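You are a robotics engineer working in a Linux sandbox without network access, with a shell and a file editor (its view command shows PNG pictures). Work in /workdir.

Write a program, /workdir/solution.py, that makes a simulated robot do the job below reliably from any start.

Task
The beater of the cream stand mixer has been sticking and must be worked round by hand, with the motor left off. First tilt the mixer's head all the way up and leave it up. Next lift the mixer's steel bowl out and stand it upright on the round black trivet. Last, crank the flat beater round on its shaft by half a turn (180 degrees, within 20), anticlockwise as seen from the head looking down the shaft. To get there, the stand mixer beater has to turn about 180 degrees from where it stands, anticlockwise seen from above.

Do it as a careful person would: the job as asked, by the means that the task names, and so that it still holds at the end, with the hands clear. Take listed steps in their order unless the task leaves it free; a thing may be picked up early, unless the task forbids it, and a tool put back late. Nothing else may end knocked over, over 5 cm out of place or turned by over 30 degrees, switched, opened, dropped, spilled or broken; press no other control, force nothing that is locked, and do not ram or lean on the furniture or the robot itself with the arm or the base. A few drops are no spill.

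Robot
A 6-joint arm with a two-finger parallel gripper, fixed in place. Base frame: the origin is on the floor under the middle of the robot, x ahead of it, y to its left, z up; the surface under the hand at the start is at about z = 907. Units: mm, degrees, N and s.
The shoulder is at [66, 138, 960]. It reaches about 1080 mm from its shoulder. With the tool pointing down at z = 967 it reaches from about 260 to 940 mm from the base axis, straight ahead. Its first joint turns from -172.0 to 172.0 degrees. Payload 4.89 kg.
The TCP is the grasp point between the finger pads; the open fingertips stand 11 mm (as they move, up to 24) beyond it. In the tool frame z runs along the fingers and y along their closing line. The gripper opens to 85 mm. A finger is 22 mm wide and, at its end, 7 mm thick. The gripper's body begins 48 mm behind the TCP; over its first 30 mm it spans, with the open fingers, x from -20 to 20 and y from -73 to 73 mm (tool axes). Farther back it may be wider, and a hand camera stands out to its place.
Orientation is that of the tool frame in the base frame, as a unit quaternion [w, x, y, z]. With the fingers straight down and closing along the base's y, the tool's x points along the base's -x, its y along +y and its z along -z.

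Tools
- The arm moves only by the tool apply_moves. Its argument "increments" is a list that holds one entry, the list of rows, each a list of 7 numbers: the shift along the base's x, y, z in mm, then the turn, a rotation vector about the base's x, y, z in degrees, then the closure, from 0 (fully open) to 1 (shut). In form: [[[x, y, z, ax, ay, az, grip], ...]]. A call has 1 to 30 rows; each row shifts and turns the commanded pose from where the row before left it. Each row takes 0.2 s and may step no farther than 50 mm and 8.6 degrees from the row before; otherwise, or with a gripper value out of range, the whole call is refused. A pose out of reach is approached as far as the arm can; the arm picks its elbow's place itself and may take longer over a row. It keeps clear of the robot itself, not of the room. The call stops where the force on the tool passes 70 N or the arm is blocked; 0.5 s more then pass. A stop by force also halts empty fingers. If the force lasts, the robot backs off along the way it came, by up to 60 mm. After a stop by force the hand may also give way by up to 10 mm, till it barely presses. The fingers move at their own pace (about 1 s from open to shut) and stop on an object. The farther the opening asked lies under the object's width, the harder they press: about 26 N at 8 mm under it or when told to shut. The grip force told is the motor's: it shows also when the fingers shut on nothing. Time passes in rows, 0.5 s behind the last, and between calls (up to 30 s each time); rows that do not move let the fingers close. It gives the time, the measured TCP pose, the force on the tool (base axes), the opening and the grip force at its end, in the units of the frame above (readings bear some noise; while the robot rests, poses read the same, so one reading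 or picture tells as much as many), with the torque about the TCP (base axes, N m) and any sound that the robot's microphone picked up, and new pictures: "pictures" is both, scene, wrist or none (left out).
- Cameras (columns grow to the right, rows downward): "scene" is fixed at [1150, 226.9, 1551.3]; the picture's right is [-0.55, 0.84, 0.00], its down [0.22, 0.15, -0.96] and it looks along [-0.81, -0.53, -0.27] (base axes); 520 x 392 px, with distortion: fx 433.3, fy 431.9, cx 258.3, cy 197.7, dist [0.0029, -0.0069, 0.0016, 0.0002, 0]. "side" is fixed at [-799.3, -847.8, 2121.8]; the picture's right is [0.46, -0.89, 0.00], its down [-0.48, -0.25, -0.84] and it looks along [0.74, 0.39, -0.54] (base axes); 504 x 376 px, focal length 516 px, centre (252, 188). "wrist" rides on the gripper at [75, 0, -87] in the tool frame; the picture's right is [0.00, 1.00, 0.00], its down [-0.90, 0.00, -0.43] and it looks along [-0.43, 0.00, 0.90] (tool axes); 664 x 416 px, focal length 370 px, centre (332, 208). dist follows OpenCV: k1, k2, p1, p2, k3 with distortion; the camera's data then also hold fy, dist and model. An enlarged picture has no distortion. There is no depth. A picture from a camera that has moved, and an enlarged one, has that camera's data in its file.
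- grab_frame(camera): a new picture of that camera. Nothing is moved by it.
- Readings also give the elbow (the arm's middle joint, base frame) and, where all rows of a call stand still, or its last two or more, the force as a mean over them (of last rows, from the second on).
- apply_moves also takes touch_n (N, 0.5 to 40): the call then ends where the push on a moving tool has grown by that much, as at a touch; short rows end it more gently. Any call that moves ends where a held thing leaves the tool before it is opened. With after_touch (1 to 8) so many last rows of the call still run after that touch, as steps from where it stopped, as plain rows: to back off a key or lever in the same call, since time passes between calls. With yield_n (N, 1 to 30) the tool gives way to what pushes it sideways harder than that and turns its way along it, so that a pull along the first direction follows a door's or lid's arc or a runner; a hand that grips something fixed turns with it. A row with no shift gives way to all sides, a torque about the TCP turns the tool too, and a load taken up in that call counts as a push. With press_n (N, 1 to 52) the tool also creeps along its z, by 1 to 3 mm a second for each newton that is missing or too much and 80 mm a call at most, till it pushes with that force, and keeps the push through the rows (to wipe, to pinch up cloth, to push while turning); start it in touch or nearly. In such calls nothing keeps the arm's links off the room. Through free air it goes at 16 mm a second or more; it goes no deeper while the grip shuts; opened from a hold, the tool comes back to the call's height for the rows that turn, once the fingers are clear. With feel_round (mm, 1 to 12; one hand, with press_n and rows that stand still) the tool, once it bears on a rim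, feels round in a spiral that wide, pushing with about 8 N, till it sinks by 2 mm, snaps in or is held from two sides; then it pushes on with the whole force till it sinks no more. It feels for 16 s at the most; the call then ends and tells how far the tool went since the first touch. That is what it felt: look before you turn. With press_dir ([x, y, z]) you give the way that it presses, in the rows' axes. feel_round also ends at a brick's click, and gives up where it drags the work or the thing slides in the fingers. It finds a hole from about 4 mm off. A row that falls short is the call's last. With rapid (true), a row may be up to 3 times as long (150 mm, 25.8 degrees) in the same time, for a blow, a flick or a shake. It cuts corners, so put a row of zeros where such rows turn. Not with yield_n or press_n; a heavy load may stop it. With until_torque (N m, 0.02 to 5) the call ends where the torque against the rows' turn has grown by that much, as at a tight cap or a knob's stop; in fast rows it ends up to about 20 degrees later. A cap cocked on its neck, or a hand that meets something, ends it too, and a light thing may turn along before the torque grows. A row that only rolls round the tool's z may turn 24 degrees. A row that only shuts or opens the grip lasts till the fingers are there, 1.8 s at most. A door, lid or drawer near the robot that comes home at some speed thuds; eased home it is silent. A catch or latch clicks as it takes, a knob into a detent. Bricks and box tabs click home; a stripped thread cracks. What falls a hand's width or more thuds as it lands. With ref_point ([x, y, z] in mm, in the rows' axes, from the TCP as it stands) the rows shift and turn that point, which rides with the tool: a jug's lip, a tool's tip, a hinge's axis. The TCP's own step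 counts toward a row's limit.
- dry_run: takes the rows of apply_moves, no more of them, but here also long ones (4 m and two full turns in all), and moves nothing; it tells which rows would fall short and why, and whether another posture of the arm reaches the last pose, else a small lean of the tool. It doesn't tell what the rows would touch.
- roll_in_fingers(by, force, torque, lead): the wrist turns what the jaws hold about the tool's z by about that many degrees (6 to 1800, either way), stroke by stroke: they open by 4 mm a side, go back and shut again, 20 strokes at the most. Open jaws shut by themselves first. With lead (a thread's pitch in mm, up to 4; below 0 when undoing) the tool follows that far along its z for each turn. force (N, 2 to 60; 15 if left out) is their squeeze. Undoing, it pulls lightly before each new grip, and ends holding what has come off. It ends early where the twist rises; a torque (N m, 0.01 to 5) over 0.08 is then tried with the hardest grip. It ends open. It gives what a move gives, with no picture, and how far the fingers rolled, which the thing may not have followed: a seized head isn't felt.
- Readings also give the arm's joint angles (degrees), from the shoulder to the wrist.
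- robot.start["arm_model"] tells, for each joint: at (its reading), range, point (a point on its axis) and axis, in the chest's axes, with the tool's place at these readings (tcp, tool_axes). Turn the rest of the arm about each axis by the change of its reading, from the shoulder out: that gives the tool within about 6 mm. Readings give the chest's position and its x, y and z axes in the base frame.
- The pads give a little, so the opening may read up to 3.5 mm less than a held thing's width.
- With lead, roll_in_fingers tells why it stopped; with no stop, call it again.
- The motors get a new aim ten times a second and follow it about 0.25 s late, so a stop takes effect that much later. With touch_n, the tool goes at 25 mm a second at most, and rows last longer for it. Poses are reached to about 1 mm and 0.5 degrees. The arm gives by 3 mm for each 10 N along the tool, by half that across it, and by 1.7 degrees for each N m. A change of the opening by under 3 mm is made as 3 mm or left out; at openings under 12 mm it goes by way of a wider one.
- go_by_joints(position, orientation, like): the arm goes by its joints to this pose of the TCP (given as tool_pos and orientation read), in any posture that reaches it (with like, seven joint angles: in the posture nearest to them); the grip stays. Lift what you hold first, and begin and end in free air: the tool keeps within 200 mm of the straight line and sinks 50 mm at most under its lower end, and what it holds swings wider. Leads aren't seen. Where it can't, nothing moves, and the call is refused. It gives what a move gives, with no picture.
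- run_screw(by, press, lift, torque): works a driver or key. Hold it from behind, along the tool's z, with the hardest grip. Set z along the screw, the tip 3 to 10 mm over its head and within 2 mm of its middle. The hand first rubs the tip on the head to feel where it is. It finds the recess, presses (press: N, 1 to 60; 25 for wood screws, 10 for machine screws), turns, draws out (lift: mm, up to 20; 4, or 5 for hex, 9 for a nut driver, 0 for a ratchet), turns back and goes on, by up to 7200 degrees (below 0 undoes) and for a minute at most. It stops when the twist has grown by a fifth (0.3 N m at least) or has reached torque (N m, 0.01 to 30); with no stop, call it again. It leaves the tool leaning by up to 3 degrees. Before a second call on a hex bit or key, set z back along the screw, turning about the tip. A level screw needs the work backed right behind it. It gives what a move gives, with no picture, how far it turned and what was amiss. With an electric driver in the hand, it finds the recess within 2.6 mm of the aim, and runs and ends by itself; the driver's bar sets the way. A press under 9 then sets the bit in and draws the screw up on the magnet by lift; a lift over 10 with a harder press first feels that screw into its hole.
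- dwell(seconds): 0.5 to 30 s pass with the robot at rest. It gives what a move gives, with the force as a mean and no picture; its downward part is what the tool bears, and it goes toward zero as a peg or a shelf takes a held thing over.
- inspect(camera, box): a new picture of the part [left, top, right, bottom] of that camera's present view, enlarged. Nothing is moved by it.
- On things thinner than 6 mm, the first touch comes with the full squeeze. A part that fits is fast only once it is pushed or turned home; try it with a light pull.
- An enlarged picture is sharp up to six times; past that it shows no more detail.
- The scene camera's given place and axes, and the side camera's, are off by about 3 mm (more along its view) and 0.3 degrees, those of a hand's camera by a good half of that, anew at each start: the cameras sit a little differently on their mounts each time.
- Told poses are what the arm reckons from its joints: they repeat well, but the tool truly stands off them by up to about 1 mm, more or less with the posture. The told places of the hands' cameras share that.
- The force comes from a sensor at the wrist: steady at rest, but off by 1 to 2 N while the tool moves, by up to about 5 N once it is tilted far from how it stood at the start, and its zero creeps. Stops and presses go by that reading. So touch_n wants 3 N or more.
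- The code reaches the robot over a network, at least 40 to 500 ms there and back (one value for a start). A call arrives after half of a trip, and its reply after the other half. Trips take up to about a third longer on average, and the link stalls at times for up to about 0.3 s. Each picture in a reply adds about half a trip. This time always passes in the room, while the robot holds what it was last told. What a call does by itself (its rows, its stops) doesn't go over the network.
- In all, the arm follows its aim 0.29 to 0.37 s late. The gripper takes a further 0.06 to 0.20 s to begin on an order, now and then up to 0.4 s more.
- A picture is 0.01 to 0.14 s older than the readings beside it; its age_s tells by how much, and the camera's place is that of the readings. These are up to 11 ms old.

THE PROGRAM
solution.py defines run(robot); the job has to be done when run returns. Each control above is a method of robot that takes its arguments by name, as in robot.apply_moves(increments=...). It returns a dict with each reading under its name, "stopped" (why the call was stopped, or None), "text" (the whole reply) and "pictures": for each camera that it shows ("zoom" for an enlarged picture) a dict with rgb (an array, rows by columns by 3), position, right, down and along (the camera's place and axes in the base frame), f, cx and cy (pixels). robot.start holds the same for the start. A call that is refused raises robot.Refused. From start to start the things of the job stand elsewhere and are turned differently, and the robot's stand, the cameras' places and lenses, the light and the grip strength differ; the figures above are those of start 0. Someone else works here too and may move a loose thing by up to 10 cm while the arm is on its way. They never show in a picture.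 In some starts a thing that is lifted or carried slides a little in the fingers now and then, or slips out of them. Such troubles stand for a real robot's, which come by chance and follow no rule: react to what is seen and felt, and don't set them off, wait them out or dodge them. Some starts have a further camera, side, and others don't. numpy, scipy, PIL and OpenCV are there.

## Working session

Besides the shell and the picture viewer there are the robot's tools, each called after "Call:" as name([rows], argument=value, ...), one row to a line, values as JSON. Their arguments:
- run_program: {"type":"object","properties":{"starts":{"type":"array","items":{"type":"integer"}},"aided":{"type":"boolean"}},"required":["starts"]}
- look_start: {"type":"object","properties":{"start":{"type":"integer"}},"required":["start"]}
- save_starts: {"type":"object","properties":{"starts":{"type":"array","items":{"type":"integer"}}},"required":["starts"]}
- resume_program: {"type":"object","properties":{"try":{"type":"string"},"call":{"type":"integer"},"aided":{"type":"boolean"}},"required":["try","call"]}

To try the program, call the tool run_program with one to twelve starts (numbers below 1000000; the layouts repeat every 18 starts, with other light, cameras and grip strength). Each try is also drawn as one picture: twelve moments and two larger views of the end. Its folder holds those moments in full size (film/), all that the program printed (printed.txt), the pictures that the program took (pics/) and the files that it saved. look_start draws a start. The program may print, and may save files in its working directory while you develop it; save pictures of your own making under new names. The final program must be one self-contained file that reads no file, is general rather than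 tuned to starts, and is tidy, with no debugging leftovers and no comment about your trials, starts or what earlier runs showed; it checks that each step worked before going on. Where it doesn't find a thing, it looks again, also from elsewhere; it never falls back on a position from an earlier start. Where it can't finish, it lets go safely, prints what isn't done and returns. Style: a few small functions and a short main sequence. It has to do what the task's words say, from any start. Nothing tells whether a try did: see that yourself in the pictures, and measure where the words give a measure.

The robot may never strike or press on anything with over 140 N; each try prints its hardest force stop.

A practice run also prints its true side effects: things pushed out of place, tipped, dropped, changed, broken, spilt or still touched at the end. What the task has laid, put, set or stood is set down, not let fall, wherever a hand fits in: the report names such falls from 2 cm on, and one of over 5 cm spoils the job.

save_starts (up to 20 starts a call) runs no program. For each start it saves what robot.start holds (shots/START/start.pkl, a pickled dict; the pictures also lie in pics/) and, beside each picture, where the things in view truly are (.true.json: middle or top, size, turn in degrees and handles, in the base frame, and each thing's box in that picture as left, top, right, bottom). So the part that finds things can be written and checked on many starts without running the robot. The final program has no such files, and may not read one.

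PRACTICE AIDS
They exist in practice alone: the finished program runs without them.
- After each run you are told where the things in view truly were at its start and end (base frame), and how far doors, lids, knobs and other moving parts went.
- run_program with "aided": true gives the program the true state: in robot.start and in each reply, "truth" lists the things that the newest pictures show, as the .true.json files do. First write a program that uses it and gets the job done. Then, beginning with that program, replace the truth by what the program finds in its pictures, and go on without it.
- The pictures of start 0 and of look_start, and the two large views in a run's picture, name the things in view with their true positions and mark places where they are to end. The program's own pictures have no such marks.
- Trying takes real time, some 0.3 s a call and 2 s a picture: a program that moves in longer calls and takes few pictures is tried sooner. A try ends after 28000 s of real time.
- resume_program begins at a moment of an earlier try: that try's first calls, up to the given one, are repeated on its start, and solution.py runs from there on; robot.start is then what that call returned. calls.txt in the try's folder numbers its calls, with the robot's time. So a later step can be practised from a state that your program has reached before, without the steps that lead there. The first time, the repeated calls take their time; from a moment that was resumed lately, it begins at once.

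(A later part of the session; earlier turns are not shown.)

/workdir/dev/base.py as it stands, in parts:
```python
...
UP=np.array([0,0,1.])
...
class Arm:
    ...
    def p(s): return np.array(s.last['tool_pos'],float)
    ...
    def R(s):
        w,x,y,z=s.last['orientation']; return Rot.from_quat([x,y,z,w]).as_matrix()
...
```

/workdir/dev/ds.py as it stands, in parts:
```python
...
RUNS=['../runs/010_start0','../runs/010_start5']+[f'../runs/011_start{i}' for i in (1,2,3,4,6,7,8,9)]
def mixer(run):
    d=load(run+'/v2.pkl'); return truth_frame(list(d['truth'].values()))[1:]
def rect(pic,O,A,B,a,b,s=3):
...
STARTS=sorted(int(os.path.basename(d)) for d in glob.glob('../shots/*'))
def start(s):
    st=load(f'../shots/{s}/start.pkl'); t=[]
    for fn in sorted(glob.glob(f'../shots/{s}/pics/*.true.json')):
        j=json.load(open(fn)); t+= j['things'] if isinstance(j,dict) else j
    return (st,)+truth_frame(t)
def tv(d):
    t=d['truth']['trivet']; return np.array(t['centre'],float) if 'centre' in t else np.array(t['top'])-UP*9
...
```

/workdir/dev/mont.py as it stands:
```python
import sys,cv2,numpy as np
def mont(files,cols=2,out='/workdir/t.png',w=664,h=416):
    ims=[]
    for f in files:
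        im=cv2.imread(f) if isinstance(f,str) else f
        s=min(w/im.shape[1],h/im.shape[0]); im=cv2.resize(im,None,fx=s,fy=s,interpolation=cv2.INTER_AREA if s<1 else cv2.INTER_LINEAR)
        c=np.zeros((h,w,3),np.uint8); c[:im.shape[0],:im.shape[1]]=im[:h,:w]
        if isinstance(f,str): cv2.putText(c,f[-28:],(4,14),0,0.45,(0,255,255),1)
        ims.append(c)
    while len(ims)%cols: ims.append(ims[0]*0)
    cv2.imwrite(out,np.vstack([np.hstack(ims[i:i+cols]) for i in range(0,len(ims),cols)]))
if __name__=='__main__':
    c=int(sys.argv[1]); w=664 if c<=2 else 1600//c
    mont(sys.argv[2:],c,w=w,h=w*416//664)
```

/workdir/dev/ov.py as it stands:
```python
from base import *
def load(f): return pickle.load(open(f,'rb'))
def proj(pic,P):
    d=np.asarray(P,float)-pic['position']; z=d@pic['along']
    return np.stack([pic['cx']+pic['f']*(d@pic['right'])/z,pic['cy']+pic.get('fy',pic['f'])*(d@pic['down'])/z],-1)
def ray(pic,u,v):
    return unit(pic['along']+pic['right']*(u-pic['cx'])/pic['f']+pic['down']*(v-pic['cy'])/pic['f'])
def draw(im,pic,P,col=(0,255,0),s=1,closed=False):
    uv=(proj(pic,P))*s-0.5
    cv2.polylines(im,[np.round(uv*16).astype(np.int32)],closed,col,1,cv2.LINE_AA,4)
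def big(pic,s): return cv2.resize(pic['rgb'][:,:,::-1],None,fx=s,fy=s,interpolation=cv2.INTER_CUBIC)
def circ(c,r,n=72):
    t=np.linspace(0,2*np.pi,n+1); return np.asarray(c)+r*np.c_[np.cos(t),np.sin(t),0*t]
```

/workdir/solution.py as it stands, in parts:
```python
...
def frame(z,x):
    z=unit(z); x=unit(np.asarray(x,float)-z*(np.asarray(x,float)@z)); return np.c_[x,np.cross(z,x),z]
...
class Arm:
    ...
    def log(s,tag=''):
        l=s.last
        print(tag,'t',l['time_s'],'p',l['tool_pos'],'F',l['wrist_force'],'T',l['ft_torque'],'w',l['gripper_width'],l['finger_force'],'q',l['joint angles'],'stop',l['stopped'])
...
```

```bash
cd /workdir/dev; cat > t.py <<'E'
from ds import *
print(json.dumps(start(0)[1]['stand mixer head'])); print(json.dumps(start(0)[1]['stand mixer beater']))
S=set()
for s in STARTS:
    st,d,pv,M=start(s)
    h=d['stand mixer head']; b=d.get('stand mixer beater',{})
    S.add((h.get('now'),b.get('now'),round(h['handles'][0][2]-pv[2]),tuple(d['trivet']['size']) if 'trivet' in d else None, tuple(d['mixer bowl']['size'])))
print(S)
P=np.array([start(s)[0]['tool_pos'] for s in STARTS]); print(P.min(0),P.max(0)); 
Q=np.array([start(s)[0]['joint angles'] for s in STARTS]); print(Q.min(0),Q.max(0))
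print(np.sort(P[:,2]).round())
print([ 'side' in start(s)[0]['pictures'] for s in STARTS].count(True), len(STARTS))
for s in [0,108,216,1,109,217,2,110,200]: print(s,start(s)[2],start(s)[1]['trivet'].get('centre',start(s)[1]['trivet'].get('top')))
E
python3 t.py; cat ik2.py | head -50
```

```text
{"name": "stand mixer head", "centre": [673.0, -419.0, 1191.0], "handles": [[563.0, -280.0, 1194.0]], "moves": "turns", "axis": [0.79, 0.62, 0.0], "pivot": [750.0, -517.0, 1138.0], "now": -0.0, "shut_open": [0.0, 50.0]}
{"name": "stand mixer beater", "centre": [623.0, -356.0, 1033.0], "moves": "turns", "axis": [0.0, 0.0, 1.0], "pivot": [623.0, -356.0, 1094.0], "now": 0.0, "shut_open": [0.0, 180.0]}
{(-0.0, 0.0, 56, (122.0, 122.0), (237.0, 200.0, 150.0))}
[ 167.  -349.7 1229.8] [ 511.2  200.  1493.6]
[-94.4  -5.    0.   22.9  26.4  89.6 -94.5] [ 8.2  5.5  0.  82.  77.2 90.1  8.2]
[1230. 1230. 1463. 1463. 1464. 1466. 1466. 1466. 1467. 1468. 1468. 1468. 1468. 1468. 1468. 1471. 1471. 1471. 1471. 1471. 1471. 1471. 1471. 1472. 1472. 1472. 1472. 1472. 1473. 1473. 1473. 1473. 1475.
 1475. 1476. 1476. 1476. 1476. 1476. 1476. 1477. 1477. 1478. 1478. 1478. 1478. 1478. 1478. 1478. 1478. 1478. 1479. 1480. 1480. 1480. 1489. 1490. 1494.]
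58 58
0 [ 750. -517. 1138.] [311.0, -395.0, 924.0]
108 [ 750. -517. 1138.] [311.0, -395.0, 924.0]
216 [ 750. -516. 1138.] [311.0, -395.0, 924.0]
1 [ 847. -341. 1143.] [368.0, -314.0, 929.0]
109 [ 847. -341. 1143.] [368.0, -314.0, 929.0]
217 [ 847. -341. 1143.] [368.0, -314.0, 929.0]
2 [ 818. -510. 1140.] [365.0, -430.0, 926.0]
110 [ 818. -510. 1140.] [365.0, -430.0, 926.0]
200 [ 818. -510. 1140.] [365.0, -430.0, 926.0]
from clr import *
import json
np.set_printoptions(precision=0)
def pose(phi,tilt,cam,lean=4):
  r=f*np.cos(np.radians(phi))+l*np.sin(np.radians(phi)); tt=np.cross(r,UP)
  z=-UP*np.cos(np.radians(tilt))-tt*np.sin(np.radians(tilt))
  R=rot(np.cross(UP,r),lean)@frame(z,tt*np.sign(tilt)*cam)
  return r,np.array([205,0,-42])+r*98-UP*10,R
for phi in [20,40,55,70,90,115,125]:
  out=[]
  for tilt,cam in [(55,1),(-40,-1),(-45,-1),(-50,-1),(-55,-1)]:
    r,g,R=pose(phi,tilt,cam)
    out.append(str(tilt)+':'+'/'.join('%2d'%tree.query(p+gripper(w)@R.T)[0].min() for p,w in[(g,30),(g+UP*10,6),(g+UP*20,6),(g-R[:,2]*55,30)]))
  print(phi,'   '.join(out))
```

```bash
cd /workdir/dev; cat > t.py <<'E'
from ds import *
from mont import mont
import re
for run in RUNS:
    txt=open(run+'/printed.txt').read(); m=re.search(r'pinch.* w ([\d.]+) ([\d.]+)',txt)
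    b=[load(f'{run}/v{k}.pkl')['truth']['mixer bowl'] for k in (7,8,9,10)]
    print(run[-2:],m.groups(),[(x['tilt'],x['foot_top_z'][0]-b[0]['foot_top_z'][0]) for x in b],re.search(r'height over nominal (.{5})',txt).group(1))
ims=[]
for run in RUNS[4:5]:
    pv,M=mixer(run)
    for v in ['v12','v13','v5']:
        ims.append(rect(load(f'{run}/{v}.pkl')['pic'],pv-UP*197,M[:,0],M[:,1],(-80,400),(-160,160),1.05))
mont(ims,3,w=504,h=336)
E
python3 t.py
```

```text
t0 ('5.9', '25.8') [(0, 0.0), (2, 15.0), (2, 14.0), (1, 16.0)] -0.90
t5 ('6.3', '43.7') [(0, 0.0), (3, 15.0), (2, 16.0), (2, 16.0)] -3.29
t1 ('6.1', '27.6') [(0, 0.0), (2, 14.0), (1, 15.0), (1, 13.0)] 0.400
t2 ('0.0', '32.2') [(0, 0.0), (0, 0.0), (0, 0.0), (0, 0.0)] -19.9
t3 ('5.6', '40.8') [(0, 0.0), (3, 14.0), (2, 15.0), (2, 15.0)] -0.20Traceback (most recent call last):
  File "/workdir/dev/t.py", line 7, in <module>
    print(run[-2:],m.groups(),[(x['tilt'],x['foot_top_z'][0]-b[0]['foot_top_z'][0]) for x in b],re.search(r'height over nominal (.{5})',txt).group(1))
                                                                                                ^^^^^^^^^^^^^^^^^^^^^^^^^^^^^^^^^^^^^^^^^^^^^^^^^^
AttributeError: 'NoneType' object has no attribute 'group'
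```

View /workdir/t.png

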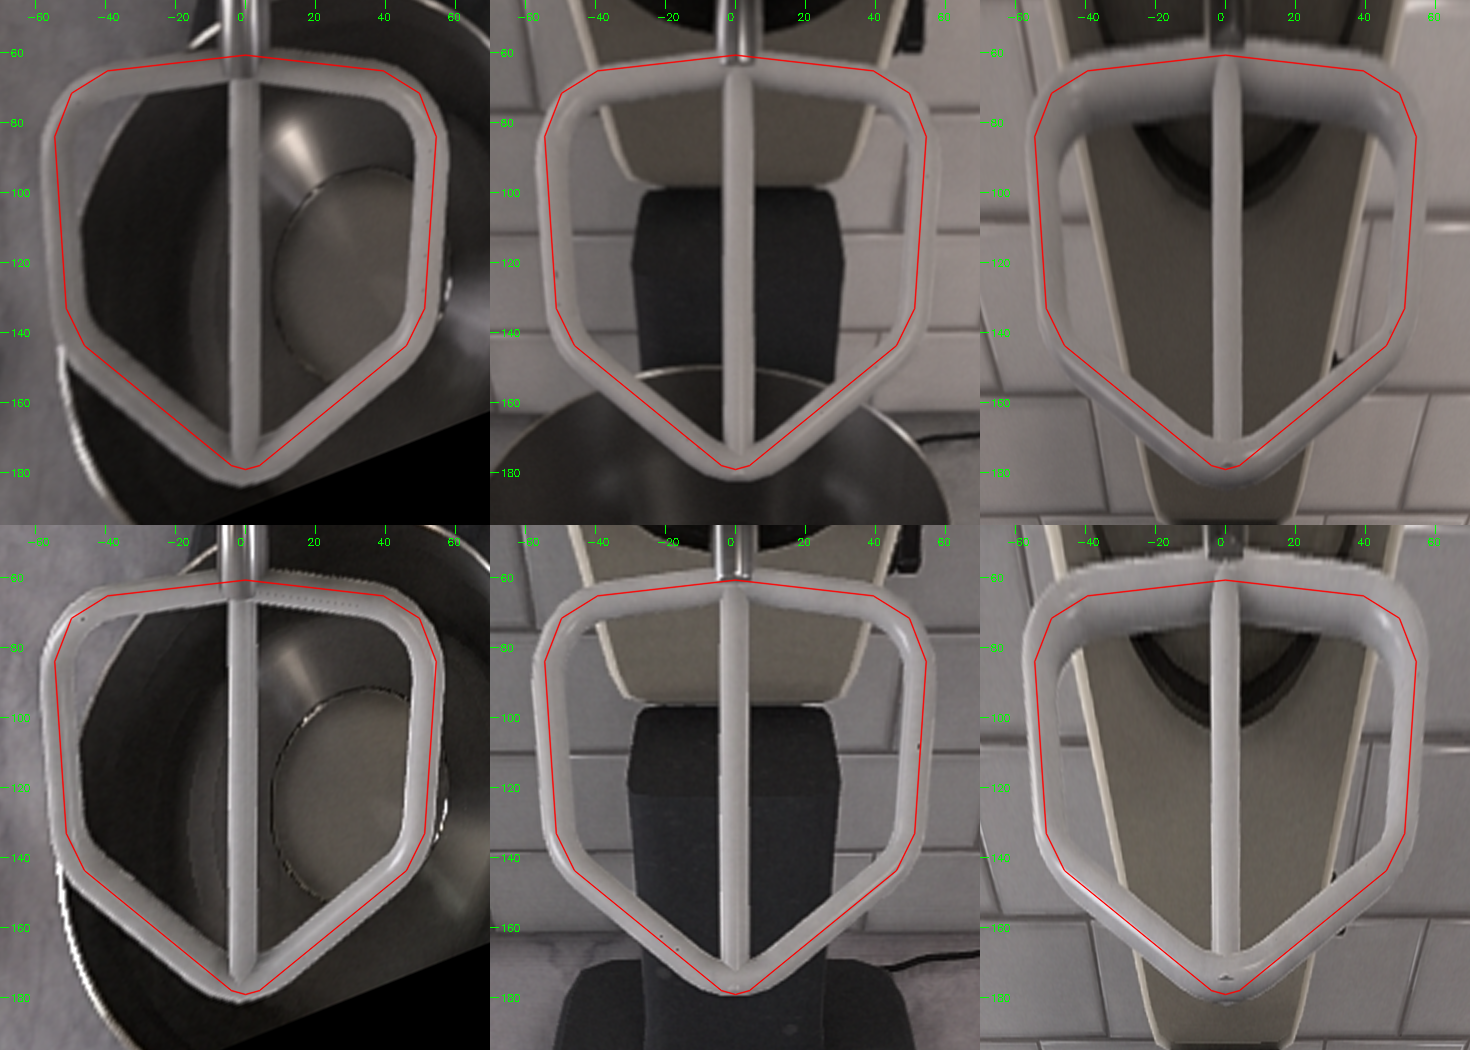

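```bash
cd /workdir/dev; sed -i 's/height over nominal (.{5})/height over nominal (\\S{1,5})/' t.py; python3 t.py
```

```text
t0 ('5.9', '25.8') [(0, 0.0), (2, 15.0), (2, 14.0), (1, 16.0)] -0.90
t5 ('6.3', '43.7') [(0, 0.0), (3, 15.0), (2, 16.0), (2, 16.0)] -3.29
t1 ('6.1', '27.6') [(0, 0.0), (2, 14.0), (1, 15.0), (1, 13.0)] 0.400
t2 ('0.0', '32.2') [(0, 0.0), (0, 0.0), (0, 0.0), (0, 0.0)] -19.9
t3 ('5.6', '40.8') [(0, 0.0), (3, 14.0), (2, 15.0), (2, 15.0)] -0.20
t4 ('5.8', '38.0') [(0, 0.0), (3, 14.0), (3, 14.0), (2, 15.0)] -2.5
t6 ('6.0', '22.0') [(0, 0.0), (5, 1.0), (5, -1.0), (6, -2.0)] 1.299
t7 ('6.2', '26.7') [(0, 0.0), (1, 14.0), (1, 14.0), (1, 13.0)] 1.700
t8 ('6.0', '38.8') [(0, 0.0), (2, 15.0), (2, 15.0), (2, 16.0)] -0.79
t9 ('5.6', '43.5') [(0, 0.0), (4, 13.0), (3, 14.0), (3, 14.0)] -2.09
```

View /workdir/t.png

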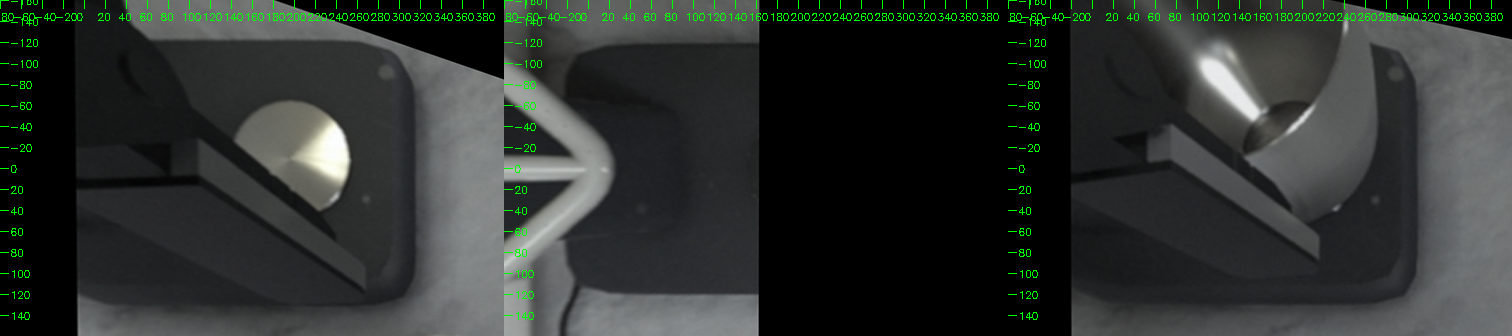

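```bash
cd /workdir/dev; cat > t.py <<'E'
from ds import *
from collections import Counter
W=[];C=Counter();D=[]
for s in STARTS:
    st=start(s)[0]; w,x,y,z=st['orientation']; R=Rot.from_quat([x,y,z,w]).as_matrix(); p=st['pictures']['wrist']
    W.append([*(R.T@(p['position']-np.array(st['tool_pos']))),*(R.T@p['along']*100),p['f'],p['cx'],p['cy'],*p['rgb'].shape[:2]])
    for c,q in st['pictures'].items():
        C[c,q.get('model'),'dist' in q]+=1
        if 'dist' in q: D.append([*np.array(q['dist'])*100,(q['fy']/q['f']-1)*100])
W=np.array(W); print(W.min(0),W.max(0)); print(C); print(np.min(D,0),np.max(D,0))
print(st['text'][:600])
E
python3 t.py; python3 -c "import scipy,numpy,cv2;print(scipy.__version__,numpy.__version__,cv2.__version__)"; grep -h "stop stopped" ../runs/011_start3/printed.txt | cut -c100-500
```

```text
[ 74.5  -0.5 -87.1 -43.2  -0.2  90.2 370.2 332.  208.  416.  664. ] [ 75.1   0.3 -86.3 -42.9   0.2  90.3 370.2 332.  208.  416.  664. ]
Counter({('scene', 'radial', True): 58, ('wrist', None, False): 58, ('side', None, False): 58})
[ 0.3 -0.7  0.2  0.   0.  -0.3] [ 0.3 -0.7  0.2  0.   0.  -0.3]
time_s: 0.0
tool_pos: [210.2, -325.9, 1476.3]
orientation: [0.0, 0.0, 1.0, 0.0]
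wrist_force: [0.0, 0.0, 0.0]
ft_torque: [0.0, 0.0, 0.0]
gripper_width: 85.1
finger_force: 0.1
joint angles: [-87.2, 3.8, 0.0, 27.7, 31.6, 90.0, -87.2]
elbow: [68.0, -28.2, 1384.2]
chest position: [-0.0, 0.1, 960.1]
chest axes: [[1.0, -0.0003, 0.0], [0.0003, 1.0, 0.0], [0.0, 0.0, 1.0]]
1.16.1 2.3.5 4.12.0
 20.8, 0.0, 39.5, 98.2, 96.2, -82.2] stop stopped in row 7: the force on the tool changed by as much as was asked; the commanded pose now lies on the row's line, as far along as the tool got
, 4.2, 0.0, 96.9, 54.5, 76.5, 7.0] stop stopped in row 10: the force on the tool changed by as much as was asked; the commanded pose now lies on the row's line, as far along as the tool got
```

```bash
cd /workdir/dev; cat > sol.py <<'E'
"""Tilt the stand mixer's head up, stand its bowl on the trivet, crank the beater by half a turn.

Things are found by fitting their known outlines to the edges in the cameras' pictures.
Lengths are in mm and angles in degrees. The mixer's frame lies on the beater's shaft, level with
the hinge, with x towards the handle and z up. The head's frame is the same, tilted with the head.
"""
import cv2
import numpy as np
from numpy.linalg import norm
from scipy.spatial.transform import Rotation

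UP = np.array([0.0, 0.0, 1.0])
ROBOT_AXIS = np.array([60.0, 0.0, 0.0])
ROUGH_COUNTER = 907
CAMERA_IN_TOOL, CAMERA_TILT = np.array([75.0, 0.0, -87.0]), 25.5

HINGE, HINGE_HEIGHT, HEAD_TRAVEL = (-205, 0, 0), 231, 50
TRIVET_TOP, SEAT, BOWL_HEIGHT = -214, -192, 150


class Unfinished(Exception):
    """A step can't be completed."""


# Geometry

def unit(vector):
    return np.asarray(vector, float) / norm(vector)


def towards_robot(point):
    return unit((ROBOT_AXIS - point) * (1, 1, 0))


def rotation(axis, angle):
    return Rotation.from_rotvec(unit(axis) * angle, degrees=True).as_matrix()


def heading(vector):
    return np.degrees(np.arctan2(vector[1], vector[0]))


def fold(angle):
    """The angle from -90 to 90 at which the flat beater looks the same."""
    return (angle + 90) % 180 - 90


class Frame:
    """A place and an orientation, given by its z axis and the side on which its x axis lies."""

    def __init__(self, origin, z, x):
        self.origin, self.z = np.asarray(origin, float), unit(z)
        self.y = unit(np.cross(z, x))
        self.x = np.cross(self.y, self.z)
        self.axes = np.column_stack([self.x, self.y, self.z])

    def at(self, x, y, z):
        return self.origin + self.axes @ (x, y, z)

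    def moved(self, shift):
        return Frame(self.origin + shift, self.z, self.x)

    def turned(self, axis, angle, about=None):
        about = self.origin if about is None else about
        turn = rotation(axis, angle)
        return Frame(about + turn @ (self.origin - about), turn @ self.z, turn @ self.x)


def tilted(frame, mixer, angle):
    """The frame carried along with the head as it tilts up by that angle."""
    return frame.turned(mixer.y, -angle, mixer.at(*HINGE))


# Shapes

def outline(corners, radius=0.0, shade=0, step=6.0):
    """Edge samples of a line or rod: point, tangent, sideways offset, sign of the change in light."""
    samples, corners = [], np.array(corners, float)
    for a, b in zip(corners[:-1], corners[1:]):
        count = max(1, round(norm(b - a) / step))
        for point in a + np.outer(np.arange(count) + 0.5, b - a) / count:
            for side in (1, -1) if radius else (1,):
                samples.append([*point, *unit(b - a), side * radius, side * shade])
    return np.array(samples, np.float32)


def arc(radius, half_angle=180):
    angles = np.radians(np.arange(-half_angle, half_angle + 1, 5))
    return [(radius * np.cos(a), radius * np.sin(a), 0) for a in angles]


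def vent(x):
    slot = outline([(x, -38, 113.5), (x, 38, 113.5)], 1.7, 1, step=25)
    ends = [outline([(x + 2 * s, 40.5 * s, 113.5), (x - 2 * s, 40.5 * s, 113.5)], 0, -1) for s in (1, -1)]
    return np.vstack([slot, *ends])


def wing(side):
    corners = [(4, -62), (38.7, -66), (48.9, -72), (53.7, -84), (50.4, -133), (45, -143.3), (4, -176.5)]
    return outline([(0, side * y, z) for y, z in corners], 4.8)


HANDLE = outline([(x, y, 56) for x, y in [(69, -34), (88, -34), (93, -32), (95, -27),
                                          (95, 27), (93, 32), (88, 34), (69, 34)]], 5, 1, step=5)
HEAD = np.vstack([HANDLE] + [vent(-205.5 + 14.3 * k) for k in range(6)])
BEATER = np.vstack([wing(1), wing(-1), outline([(0, 0, -72), (0, 0, -164)], 4.2)])
RIM = outline(arc(100.5))
TRIVET = outline(arc(90), 0, -1)
TRIVET_FRONT = outline(arc(90, 60), 0, -1)


# Vision

def gradients(picture, blur):
    """Brightness gradients, scaled so that any clear edge has about unit strength."""
    light = cv2.GaussianBlur(np.log(picture["rgb"].mean(axis=2, dtype=np.float32) + 12), (0, 0), blur)
    slope = np.dstack([cv2.Sobel(light, -1, 1, 0), cv2.Sobel(light, -1, 0, 1)]) * blur / 8
    energy = cv2.GaussianBlur((slope ** 2).sum(axis=2), (0, 0), 1.5 * blur)
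    return slope / np.sqrt(1.6 * energy + 0.02 ** 2)[..., None]


def camera_axes(picture):
    return np.array([picture["right"], picture["down"], picture["along"]])


def sample(picture, image, x, y, depth):
    """The image's values at points given in the camera's axes."""
    scale = picture["f"] / np.maximum(depth, 1)
    u, v = picture["cx"] - 0.5 + x * scale, picture["cy"] - 0.5 + y * scale
    return cv2.remap(image, u.astype(np.float32), v.astype(np.float32), cv2.INTER_LINEAR)


def match(picture, slope, shape, frame, poses):
    """How well the shape's edges agree with the picture's, for each pose (x, y, z, yaw) in the frame."""
    camera = camera_axes(picture)
    turn = np.float32(camera @ frame.axes @ Rotation.from_euler("z", poses[:, 3:], degrees=True).as_matrix())
    shift = np.float32((frame.origin + poses[:, :3] @ frame.axes.T - picture["position"]) @ camera.T)
    x, y, z = (turn @ shape[:, :3].T + shift[..., None]).transpose(1, 0, 2)
    tx, ty, tz = (turn @ shape[:, 3:6].T).transpose(1, 0, 2)
    nx, ny = ty - tz * y / z, tz * x / z - tx
    length = np.hypot(nx, ny) + 1e-6
    nx, ny, offset, sign = nx / length, ny / length, shape[:, 6], shape[:, 7]
    seen = sample(picture, slope, x + nx * offset, y + ny * offset, z)
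    across = seen[..., 0] * nx + seen[..., 1] * ny
    agreement = across * np.where(sign == 0, across, sign * np.abs(across))
    return (agreement * np.minimum(length, 1)).mean(axis=1)


def fit(picture, shape, near, span, least, tries=30000):
    """The shape's frame within span (x, y, z, yaw) of near; None if it matches by less than least."""
    random, span = np.random.default_rng(0), np.array(span, float)
    poses = random.uniform(-span, span, (tries, 4))
    for blur, keep, spread in ((3, 200, 4), (2, 100, 2.5), (1.4, 40, 1.5), (1, 20, 0.8), (1, 10, 0.3), (1, 1, 0)):
        slope = gradients(picture, blur)
        scores = np.concatenate([match(picture, slope, shape, near, poses[k:k + 2000])
                                 for k in range(0, len(poses), 2000)])
        poses = np.repeat(poses[np.argsort(-scores)[:keep]], 4000 // keep, axis=0)
        poses = np.clip(poses + random.normal(0, spread, poses.shape) * (1, 1, 1, 0.5), -span, span)
    if scores.max() < least:
        return None
    return Frame(near.at(*poses[0, :3]), near.z, near.x).turned(near.z, poses[0, 3])


def likely_mixers(picture):
    """The three places within reach that look most like a cream head on a dark column."""
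    colour = np.log(cv2.GaussianBlur(np.float32(picture["rgb"]), (0, 0), 2) + 10)
    cream = colour[..., :2].mean(axis=2) - colour[..., 2] + 0.12 * colour.mean(axis=2)
    cream = np.clip(cream - np.median(cream), -0.2, 0.35)
    places = np.array([(x, y, ROUGH_COUNTER + HINGE_HEIGHT) for x in range(-300, 1100, 15)
                       for y in range(-1100, 1100, 15) if 450 < np.hypot(x, y) < 1100], float)
    axes = Rotation.from_euler("z", heading((ROBOT_AXIS - places).T)[:, None], degrees=True).as_matrix()
    head = [(x, y, z) for x in range(-130, 121, 50) for y in (-35, 35) for z in (20, 85)]
    column = [(x, y, z) for x in (-130, -90) for y in (-20, 20) for z in (-60, -100, -140)]
    around = [(x, y, z) for x in (-130, -30, 70) for y, z in ((0, 200), (-140, 110), (140, 110))]
    head, column, around = (
        sample(picture, cream, *(camera_axes(picture) @ (axes @ np.transpose(part)
                                 + (places - picture["position"])[..., None])).transpose(1, 0, 2))
        for part in (head, column, around + [(240, 0, 60), (-240, 0, 60)]))
    scores = head.mean(axis=1) - head.std(axis=1) - (column.mean(axis=1) + around.mean(axis=1)) / 2
    for _ in range(3):
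        best = places[scores.argmax()]
        scores[norm(places - best, axis=1) < 200] = -np.inf
        yield best


# The arm

class Arm:
    def __init__(self, robot):
        self.robot, self.reading, self.closure = robot, robot.start, 0.0
        self.carrying = False

    @property
    def pose(self):
        w, x, y, z = self.reading["orientation"]
        axes = Rotation.from_quat([x, y, z, w]).as_matrix()
        return Frame(self.reading["tool_pos"], axes[:, 2], axes[:, 0])

    def holds(self, thinnest, thickest):
        return thinnest < self.reading["gripper_width"] < thickest

    def move(self, *poses, step=40, **guards):
        """Pass through the poses in straight lines, and tell whether the last one was reached."""
        rows, last = [], self.pose
        for pose in poses:
            shift = pose.origin - last.origin
            swing = Rotation.from_matrix(pose.axes @ last.axes.T).as_rotvec(degrees=True)
            count = int(max(norm(shift) / step, norm(swing) / 7)) + 1
            rows += [[*(shift / count).tolist(), *(swing / count).tolist(), self.closure]] * count
            last = pose
        for k in range(0, len(rows), 30):
            self.reading = self.robot.apply_moves(increments=[rows[k:k + 30]], **guards)
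            if self.reading["stopped"]:
                return False
        return norm(self.pose.origin - last.origin) < 8

    def go(self, *poses):
        if not self.move(*poses):
            raise Unfinished("the arm fell short of a pose: " + str(self.reading["stopped"] or "out of reach"))

    def grip(self, opening):
        self.closure = 1 - opening / 85
        self.reading = self.robot.apply_moves(increments=[[[0, 0, 0, 0, 0, 0, self.closure]]])

    def back_off(self, distance):
        self.move(self.pose.moved(-distance * self.pose.z))

    def picture(self, camera="wrist"):
        return self.robot.grab_frame(camera=camera)["pictures"][camera]

    def look_down(self, target, eye):
        """A picture from eye, with the target in the part that the open fingers leave free."""
        sight = Frame(eye, target - eye, -UP)
        tool = sight.turned(sight.y, CAMERA_TILT - 9)
        self.closure = 0.0
        self.move(tool.moved(-tool.axes @ CAMERA_IN_TOOL))
        if self.reading["stopped"]:
            raise Unfinished("the arm was stopped: " + self.reading["stopped"])
        return self.picture()


# Step 1: the head

def find_mixer(arm):
    """Look where the room's camera suggests, then all round the robot; then look from straight ahead."""
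    level = ROUGH_COUNTER + HINGE_HEIGHT
    if arm.pose.origin[2] < level + 280:
        arm.go(Frame(arm.pose.origin * (0.85, 0.85, 0) + (level + 300) * UP, arm.pose.z, arm.pose.x))
    sweep = [rotation(UP, bearing) @ (750, 0, level) for bearing in (0, -25, -50, -75, -35, 0, 25, 50, 75)]
    for place in [*likely_mixers(arm.picture("scene")), *sweep]:
        guess = Frame(place + 75 * towards_robot(place), UP, towards_robot(place))
        picture = arm.look_down(guess.at(0, 0, 60), guess.at(255, 0, 350))
        mixer = fit(picture, HEAD, guess, (150, 150, 25, 45), 0.4, tries=300000)
        if mixer:
            picture = arm.look_down(mixer.at(0, 0, 60), mixer.at(265, 0, 330))
            mixer = fit(picture, HEAD, mixer, (110, 110, 10, 20), 0.5, tries=100000)
        if mixer:
            return mixer
    raise Unfinished("the mixer was not found")


def swing_head(arm, mixer):
    """Take the handle, if it is still where it was seen, and lead it up to the hinge's stop."""
    grasp = Frame(mixer.at(102, 0, 56), -mixer.x, mixer.y)
    above = grasp.turned(mixer.y, -30).moved(115 * mixer.x + 135 * UP)
    arm.go(above)
    if not fit(arm.picture(), HANDLE, mixer, (7, 7, 4, 0), 0.4, tries=4000):
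        return False
    arm.closure = 0.5
    arm.go(grasp.moved(90 * mixer.x), grasp.moved(30 * mixer.x))
    arm.move(grasp, step=15, touch_n=8)
    arm.grip(0)
    held = arm.holds(6, 15)
    if held:
        arm.grip(17)
        arm.move(*[tilted(grasp, mixer, angle) for angle in range(3, HEAD_TRAVEL - 3, 3)])
        arm.move(*[tilted(grasp, mixer, HEAD_TRAVEL + angle) for angle in range(-4, 6)], touch_n=8)
    arm.grip(47)
    arm.back_off(75)
    if not held:
        arm.go(above)
    return held


def raise_head(arm):
    """Returns the mixer's frame, and the beater's as it stands under the raised head."""
    for _ in range(4):
        mixer = find_mixer(arm)
        if swing_head(arm, mixer):
            head = tilted(mixer, mixer, HEAD_TRAVEL)
            for height in (-10, -60):
                arm.go(Frame(head.at(185, 0, height), -head.x, head.y))
                beater = fit(arm.picture(), BEATER, head, (10, 10, 10, 90), 0.45)
                if beater:
                    return mixer, beater
            arm.go(Frame(mixer.at(200, 0, 300), -head.x, head.y))
    raise Unfinished("the head would not stay up")


# Step 2: the bowl

def look_over(arm, mixer, spot):
    eye = spot + 200 * towards_robot(spot) + (mixer.origin[2] + 275 - spot[2]) * UP
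    return arm.look_down(spot, eye)


def search(arm, mixer, shape, spots, span):
    """The middle of a round thing, looked for at one spot after another."""
    for spot in spots:
        found = fit(look_over(arm, mixer, spot), shape, Frame(spot, UP, mixer.x), span, 0.5, tries=60000)
        if found:
            return found.origin
    return None


def find_trivet(arm, mixer, near):
    spots = [near] + [mixer.at(x, y, TRIVET_TOP) for x, y in ((0, 400), (200, 400), (250, 0), (100, -290))]
    trivet = search(arm, mixer, TRIVET, spots, (300, 300, 0, 0))
    if trivet is None:
        raise Unfinished("the trivet was not found")
    return trivet


def find_bowl(arm, mixer, near):
    """The middle of the rim; the bowl may stand on the counter, the trivet or the mixer."""
    near = near + (mixer.origin[2] + TRIVET_TOP + BOWL_HEIGHT - near[2]) * UP
    spots = [near + 90 * side for side in (0 * UP, mixer.y, mixer.x, -mixer.y)]
    bowl = search(arm, mixer, RIM, spots, (150, 150, 35, 0))
    if bowl is None:
        raise Unfinished("the bowl was not found standing upright")
    return bowl


def pick_bowl(arm, bowl):
    """Pinch the rim with the hand leaning along it, so that the hand fits under the beater."""
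    rim = Frame(bowl, UP, rotation(UP, 15) @ towards_robot(bowl))
    grasp = Frame(rim.at(98, 0, -12), -UP, -rim.y).turned(rim.x, -46).turned(rim.y, 4)
    arm.closure = 1 - 32 / 85
    outside = grasp.moved(50 * rim.x + 60 * UP - 70 * grasp.z)
    arm.go(outside, grasp.moved(-65 * grasp.z))
    arm.move(grasp, step=15, touch_n=6)
    if norm(arm.pose.origin - grasp.origin) < 10:
        arm.grip(0)
        if arm.holds(2, 12):
            arm.move(grasp.moved(8 * UP), grasp.moved(18 * UP + 10 * rim.x), step=5)
            arm.carrying = arm.holds(2, 12) and not arm.reading["stopped"]
    return grasp


def carry_bowl(arm, bowl, grasp, trivet):
    """Swing the bowl, low over the counter, to just above the trivet."""
    swing = heading(towards_robot(trivet)) - heading(towards_robot(bowl))
    over = grasp.turned(UP, (swing + 180) % 360 - 180, bowl).moved(trivet + (BOWL_HEIGHT + 25) * UP - bowl)
    arm.move(over, step=20)
    arm.carrying = arm.holds(2, 12)


def release_bowl(arm):
    """Lower a carried bowl until it stands; then open and draw the fingers out."""
    if arm.carrying:
        arm.move(arm.pose.moved(-80 * UP), step=5, touch_n=9)
        arm.carrying = False
    arm.grip(32)
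    clear = arm.pose.moved(-65 * arm.pose.z)
    arm.move(clear, clear.moved(60 * UP + 40 * towards_robot(clear.origin)))


def on_trivet(arm, mixer, bowl):
    """Whether the rim is at the right height and the trivet's edge shows squarely under the bowl."""
    under = Frame(bowl + (mixer.origin[2] + TRIVET_TOP - bowl[2]) * UP, UP, towards_robot(bowl))
    if abs(bowl[2] - under.origin[2] - BOWL_HEIGHT) > 12:
        return False
    return fit(arm.picture(), TRIVET_FRONT, under, (20, 20, 0, 0), 0.4, tries=4000) is not None


def move_bowl(arm, mixer):
    bowl, trivet = mixer.at(0, 0, SEAT + BOWL_HEIGHT), mixer.at(100, 290, TRIVET_TOP)
    arm.go(Frame(mixer.at(150, 60, 300), -UP, mixer.x).turned(mixer.y, 20))
    for _ in range(5):
        trivet = find_trivet(arm, mixer, trivet)
        bowl = find_bowl(arm, mixer, bowl)
        grasp = pick_bowl(arm, bowl)
        from_hand = grasp.axes.T @ (bowl - grasp.origin)
        if arm.carrying:
            carry_bowl(arm, bowl, grasp, trivet)
        bowl = arm.pose.at(*from_hand)
        release_bowl(arm)
        bowl = find_bowl(arm, mixer, bowl)
        if on_trivet(arm, mixer, bowl):
            return
    raise Unfinished("the bowl does not stand on the trivet")


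# Step 3: the beater

def flip_wrist(arm, mixer):
    """Put the wrist above the hand, so that the fingers can point up along the shaft."""
    joints = [heading(-towards_robot(mixer.origin)) - 15, 0, 0, 110, 20, -100, 0]
    front = Frame(mixer.at(155, 0, 130), -mixer.x, UP)
    x, y, z, w = Rotation.from_matrix(front.axes).as_quat().tolist()
    arm.closure = 0.0
    arm.go(Frame(mixer.at(265, 100, 180), -UP, mixer.x))
    arm.reading = arm.robot.go_by_joints(position=front.origin.tolist(), orientation=[w, x, y, z],
                                         like=[float(joint) for joint in joints])
    arm.go(front)
    return front


def on_shaft(head, depth, roll, lean):
    """The hand on the shaft's line. It leans so that the wrist stays above the counter and the bowl."""
    return Frame(head.at(0, 0, -depth), head.z, head.x).turned(head.z, roll).turned(head.y, -lean)


def blade_angle(head, beater):
    return heading(head.axes.T @ beater.x)


def sight_beater(arm, head, expected):
    """The head's frame, set on the shaft as seen, and the blade's angle nearest to the expected one.

    The camera looks from both sides, so that the errors of its mount cancel.
    """
    rolls = (-90, 0, 90) if arm.pose.x @ head.y < 0 else (90, 0, -90)
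    views = {}
    for roll in rolls:
        arm.go(on_shaft(head, 240, roll, 22))
        views[roll] = fit(arm.picture(), BEATER, head, (8, 8, 8, 90), 0.2)
    angles = [fold(blade_angle(head, view) - expected) for view in views.values() if view]
    if len(angles) < 2:
        raise Unfinished("the beater was not found under the raised head")
    if views[-90] and views[90]:
        head = Frame((views[-90].origin + views[90].origin) / 2, head.z, head.x)
    return head, expected + np.median(angles)


def stroke(arm, head, angle, turn):
    """Pinch the blade's tip, which stands at that angle, and roll it round the shaft."""
    roll = fold(angle + 90 + turn / 2) - turn / 2
    arm.go(on_shaft(head, 240, roll / 2, 22), on_shaft(head, 240, roll, 22))
    if arm.move(on_shaft(head, 200, roll, 12), on_shaft(head, 160, roll, 3), step=15, touch_n=8):
        arm.grip(0)
        if arm.holds(4, 14):
            arm.move(*[on_shaft(head, 160, roll + turn * k / 15, 3) for k in range(1, 16)])
            roll += turn
        arm.grip(85)
    arm.go(on_shaft(head, 200, roll, 12), on_shaft(head, 240, roll, 22))


def crank_beater(arm, mixer, beater):
    head = tilted(mixer, mixer, HEAD_TRAVEL)
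    expected = blade_angle(head, beater)
    goal = expected + 180
    front = flip_wrist(arm, mixer)
    for _ in range(6):
        shaft, angle = sight_beater(arm, head, expected)
        if abs(goal - angle) < 8:
            arm.go(on_shaft(head, 240, 0, 22), front)
            return
        turn = np.clip(goal - angle, -95, 95)
        stroke(arm, shaft, angle, turn)
        expected = angle + turn / 2
    raise Unfinished(f"the beater stands {goal - angle:.0f} degrees from half a turn")


def let_go(arm):
    if arm.carrying:
        release_bowl(arm)
    elif arm.holds(0, 40):
        arm.grip(45)
        arm.back_off(60)


def run(robot):
    arm = Arm(robot)
    left = ["tilt the head up", "stand the bowl on the trivet", "crank the beater"]
    try:
        mixer, beater = raise_head(arm)
        left.pop(0)
        move_bowl(arm, mixer)
        left.pop(0)
        crank_beater(arm, mixer, beater)
        print("Done: the head is up, the bowl is on the trivet and the beater has made half a turn.")
    except (Unfinished, robot.Refused) as trouble:
        let_go(arm)
        print(f"Not done: {', '.join(left)} ({trouble}).")
E
cat > dbg.py <<'E'


# ---- development only
import pickle as _pk, sys as _sys
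_S = dict(n=0, best=0, log=None, arm=None, truth={})
_names = lambda shape: [k for k in ("HANDLE","HEAD","BEATER","RIM","TRIVET","TRIVET_FRONT") if globals().get(k) is shape][0]
_match, _fit, _run, _init = match, fit, run, Arm.__init__
def _w(*a):
    _S['log'].write(' '.join(str(x) for x in a) + '\n'); _S['log'].flush()
def match(*a):
    s = _match(*a)
    if a[1] is not _S.get('slope'): _S['best'] = -9; _S['slope'] = a[1]
    _S['best'] = max(_S['best'], s.max()); return s
def fit(picture, shape, near, span, least, **k):
    r = _fit(picture, shape, near, span, -9, **k); _S['n'] += 1; name = f"f{_S['n']:02d}_{_names(shape)}"
    _w('   FIT', name, 'score %.2f' % _S['best'], '' if _S['best'] >= least else 'REJECT', 'at', r.origin.round(1), 'off', (near.axes.T @ (r.origin - near.origin)).round(1), 'yaw %.1f' % heading(near.axes.T @ r.x), 'head %.1f' % heading(r.x))
    _pk.dump(dict(pic=picture, shape=shape, near=(near.origin, near.axes), got=(r.origin, r.axes), span=span, score=_S['best'], truth=dict(_S['truth'])), open(name + '.pkl', 'wb'))
    return r if _S['best'] >= least else None
class _Spy:
    def __init__(s, r): s.r = r; s.start = r.start; s.Refused = r.Refused; s.n = 0
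    def __getattr__(s, name):
        def call(**k):
            out = getattr(s.r, name)(**k); s.n += 1
            fr = _sys._getframe(1); who = []
            while fr and fr.f_code.co_name != 'run': who.append(fr.f_code.co_name); fr = fr.f_back
            if 'tool_pos' in out and name != 'grab_frame':
                _w(s.n, '%.0f' % out['time_s'], '<'.join(who[:3]), 'p', np.round(out['tool_pos']).astype(int).tolist(), 'F', out['wrist_force'], 'T', out['ft_torque'], 'w', out['gripper_width'], out['finger_force'], 'q', np.round(out['joint angles']).astype(int).tolist(), (out['stopped'] or '')[:70], ' '.join(l for l in out['text'].split('\n') if 'sound' in l or 'short' in l or 'reach' in l)[:200])
            for t in out.get('truth') or []:
                old = _S['truth'].get(t['name'], {}); _S['truth'][t['name']] = t
                if t['name'] in ('stand mixer head', 'mixer bowl', 'trivet', 'stand mixer beater') and t != old:
                    _w('      TRUE', t['name'], t.get('centre', t.get('top')), t.get('now', t.get('tilt')), t.get('yaw', ''))
            return out
        return call
def run(robot):
    _S['log'] = open('log.txt', 'w'); _S['n'] = 0; _S['truth'] = {}
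    _run(_Spy(robot))
E
cat sol.py dbg.py > ../solution.py; cat > t.py <<'E'
from ds import *
import sol
run=RUNS[3]; pv,M=mixer(run); mx=sol.Frame(pv+M@[205,0,0],UP,M[:,0])
def tf(pic,shape,near,span):
    slope=sol.gradients(pic,1); r=sol.fit(pic,shape,near,span,-9); return (near.axes.T@(r.origin-near.origin)).round(1),round(float(sol.match(pic,slope,shape,r,np.zeros((1,4)))[0]),2)
print(tf(load(run+'/v2.pkl')['pic'],sol.HEAD,mx,(10,10,10,3)),tf(load(run+'/v2.pkl')['pic'],sol.HANDLE,mx,(10,10,10,3)))
d=load(run+'/v5.pkl'); print(tf(d['pic'],sol.TRIVET,sol.Frame(tv(d)+UP*9,UP,M[:,0]),(10,10,0,0)))
E
python3 t.py
```

```text
(array([ 0.2, -0.1,  1.2]), 0.88) (array([-0.4, -0.5, -0. ]), 0.95)
(array([-1.7,  0. ,  0. ]), 0.93)
```

Call:
run_program(starts=[2], aided=true)

```text
start 2: the program ran to its end; ended at 155 s after 67 calls; force stops 0; side effects: none; picture: runs/014_start2/film.png
truly, at the start (base frame, mm): stand mixer head middle [735.0, -418.0, 1193.0], turned to -0.0 degrees (shut 0.0, open 50.0); mixer bowl middle [667.0, -371.0, 1023.0], turned -138.0 degrees; trivet top [365.0, -430.0, 926.0], turned 76.0 degrees; stand mixer beater middle [680.0, -358.0, 1035.0], turned to 0.0 degrees (shut 0.0, open 180.0)
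truly, at the end (base frame, mm): stand mixer head middle [792.0, -481.0, 1269.0], turned to 50.0 degrees (shut 0.0, open 50.0); mixer bowl middle [347.0, -435.0, 1001.0], turned -163.0 degrees; trivet top [365.0, -430.0, 926.0], turned 76.0 degrees; stand mixer beater middle [676.0, -353.0, 1229.0], turned to 179.8 degrees (shut 0.0, open 180.0); stand mixer speed dial middle [772.0, -567.0, 1214.0], turned to 0.0 degrees (shut 0.0, open 120.0); stand mixer middle [728.0, -410.0, 1020.0], turned -138.0 degrees; trivet middle [365.0, -430.0, 917.0], turned 76.0 degrees
truly, parts that move: stand mixer head turns from 0 (shut) to 50 (open) degrees: -0 at the start, -0 to 50 on the way, 50 at the end; stand mixer beater turns from 0 (shut) to 180 (open) degrees: 0 at the start, 0 to 180 on the way, 179.8 at the end; stand mixer speed dial turns from 0 (shut) to 120 (open) degrees: 0 at the start, 0 to 0 on the way, 0 at the end; wall unit top drawer slides from 0 (shut) to 420 (open) mm: 0 at the start, 0 to 0 on the way, 0 at the end
Done: the head is up, the bowl is on the trivet and the beater has made half a turn.
```

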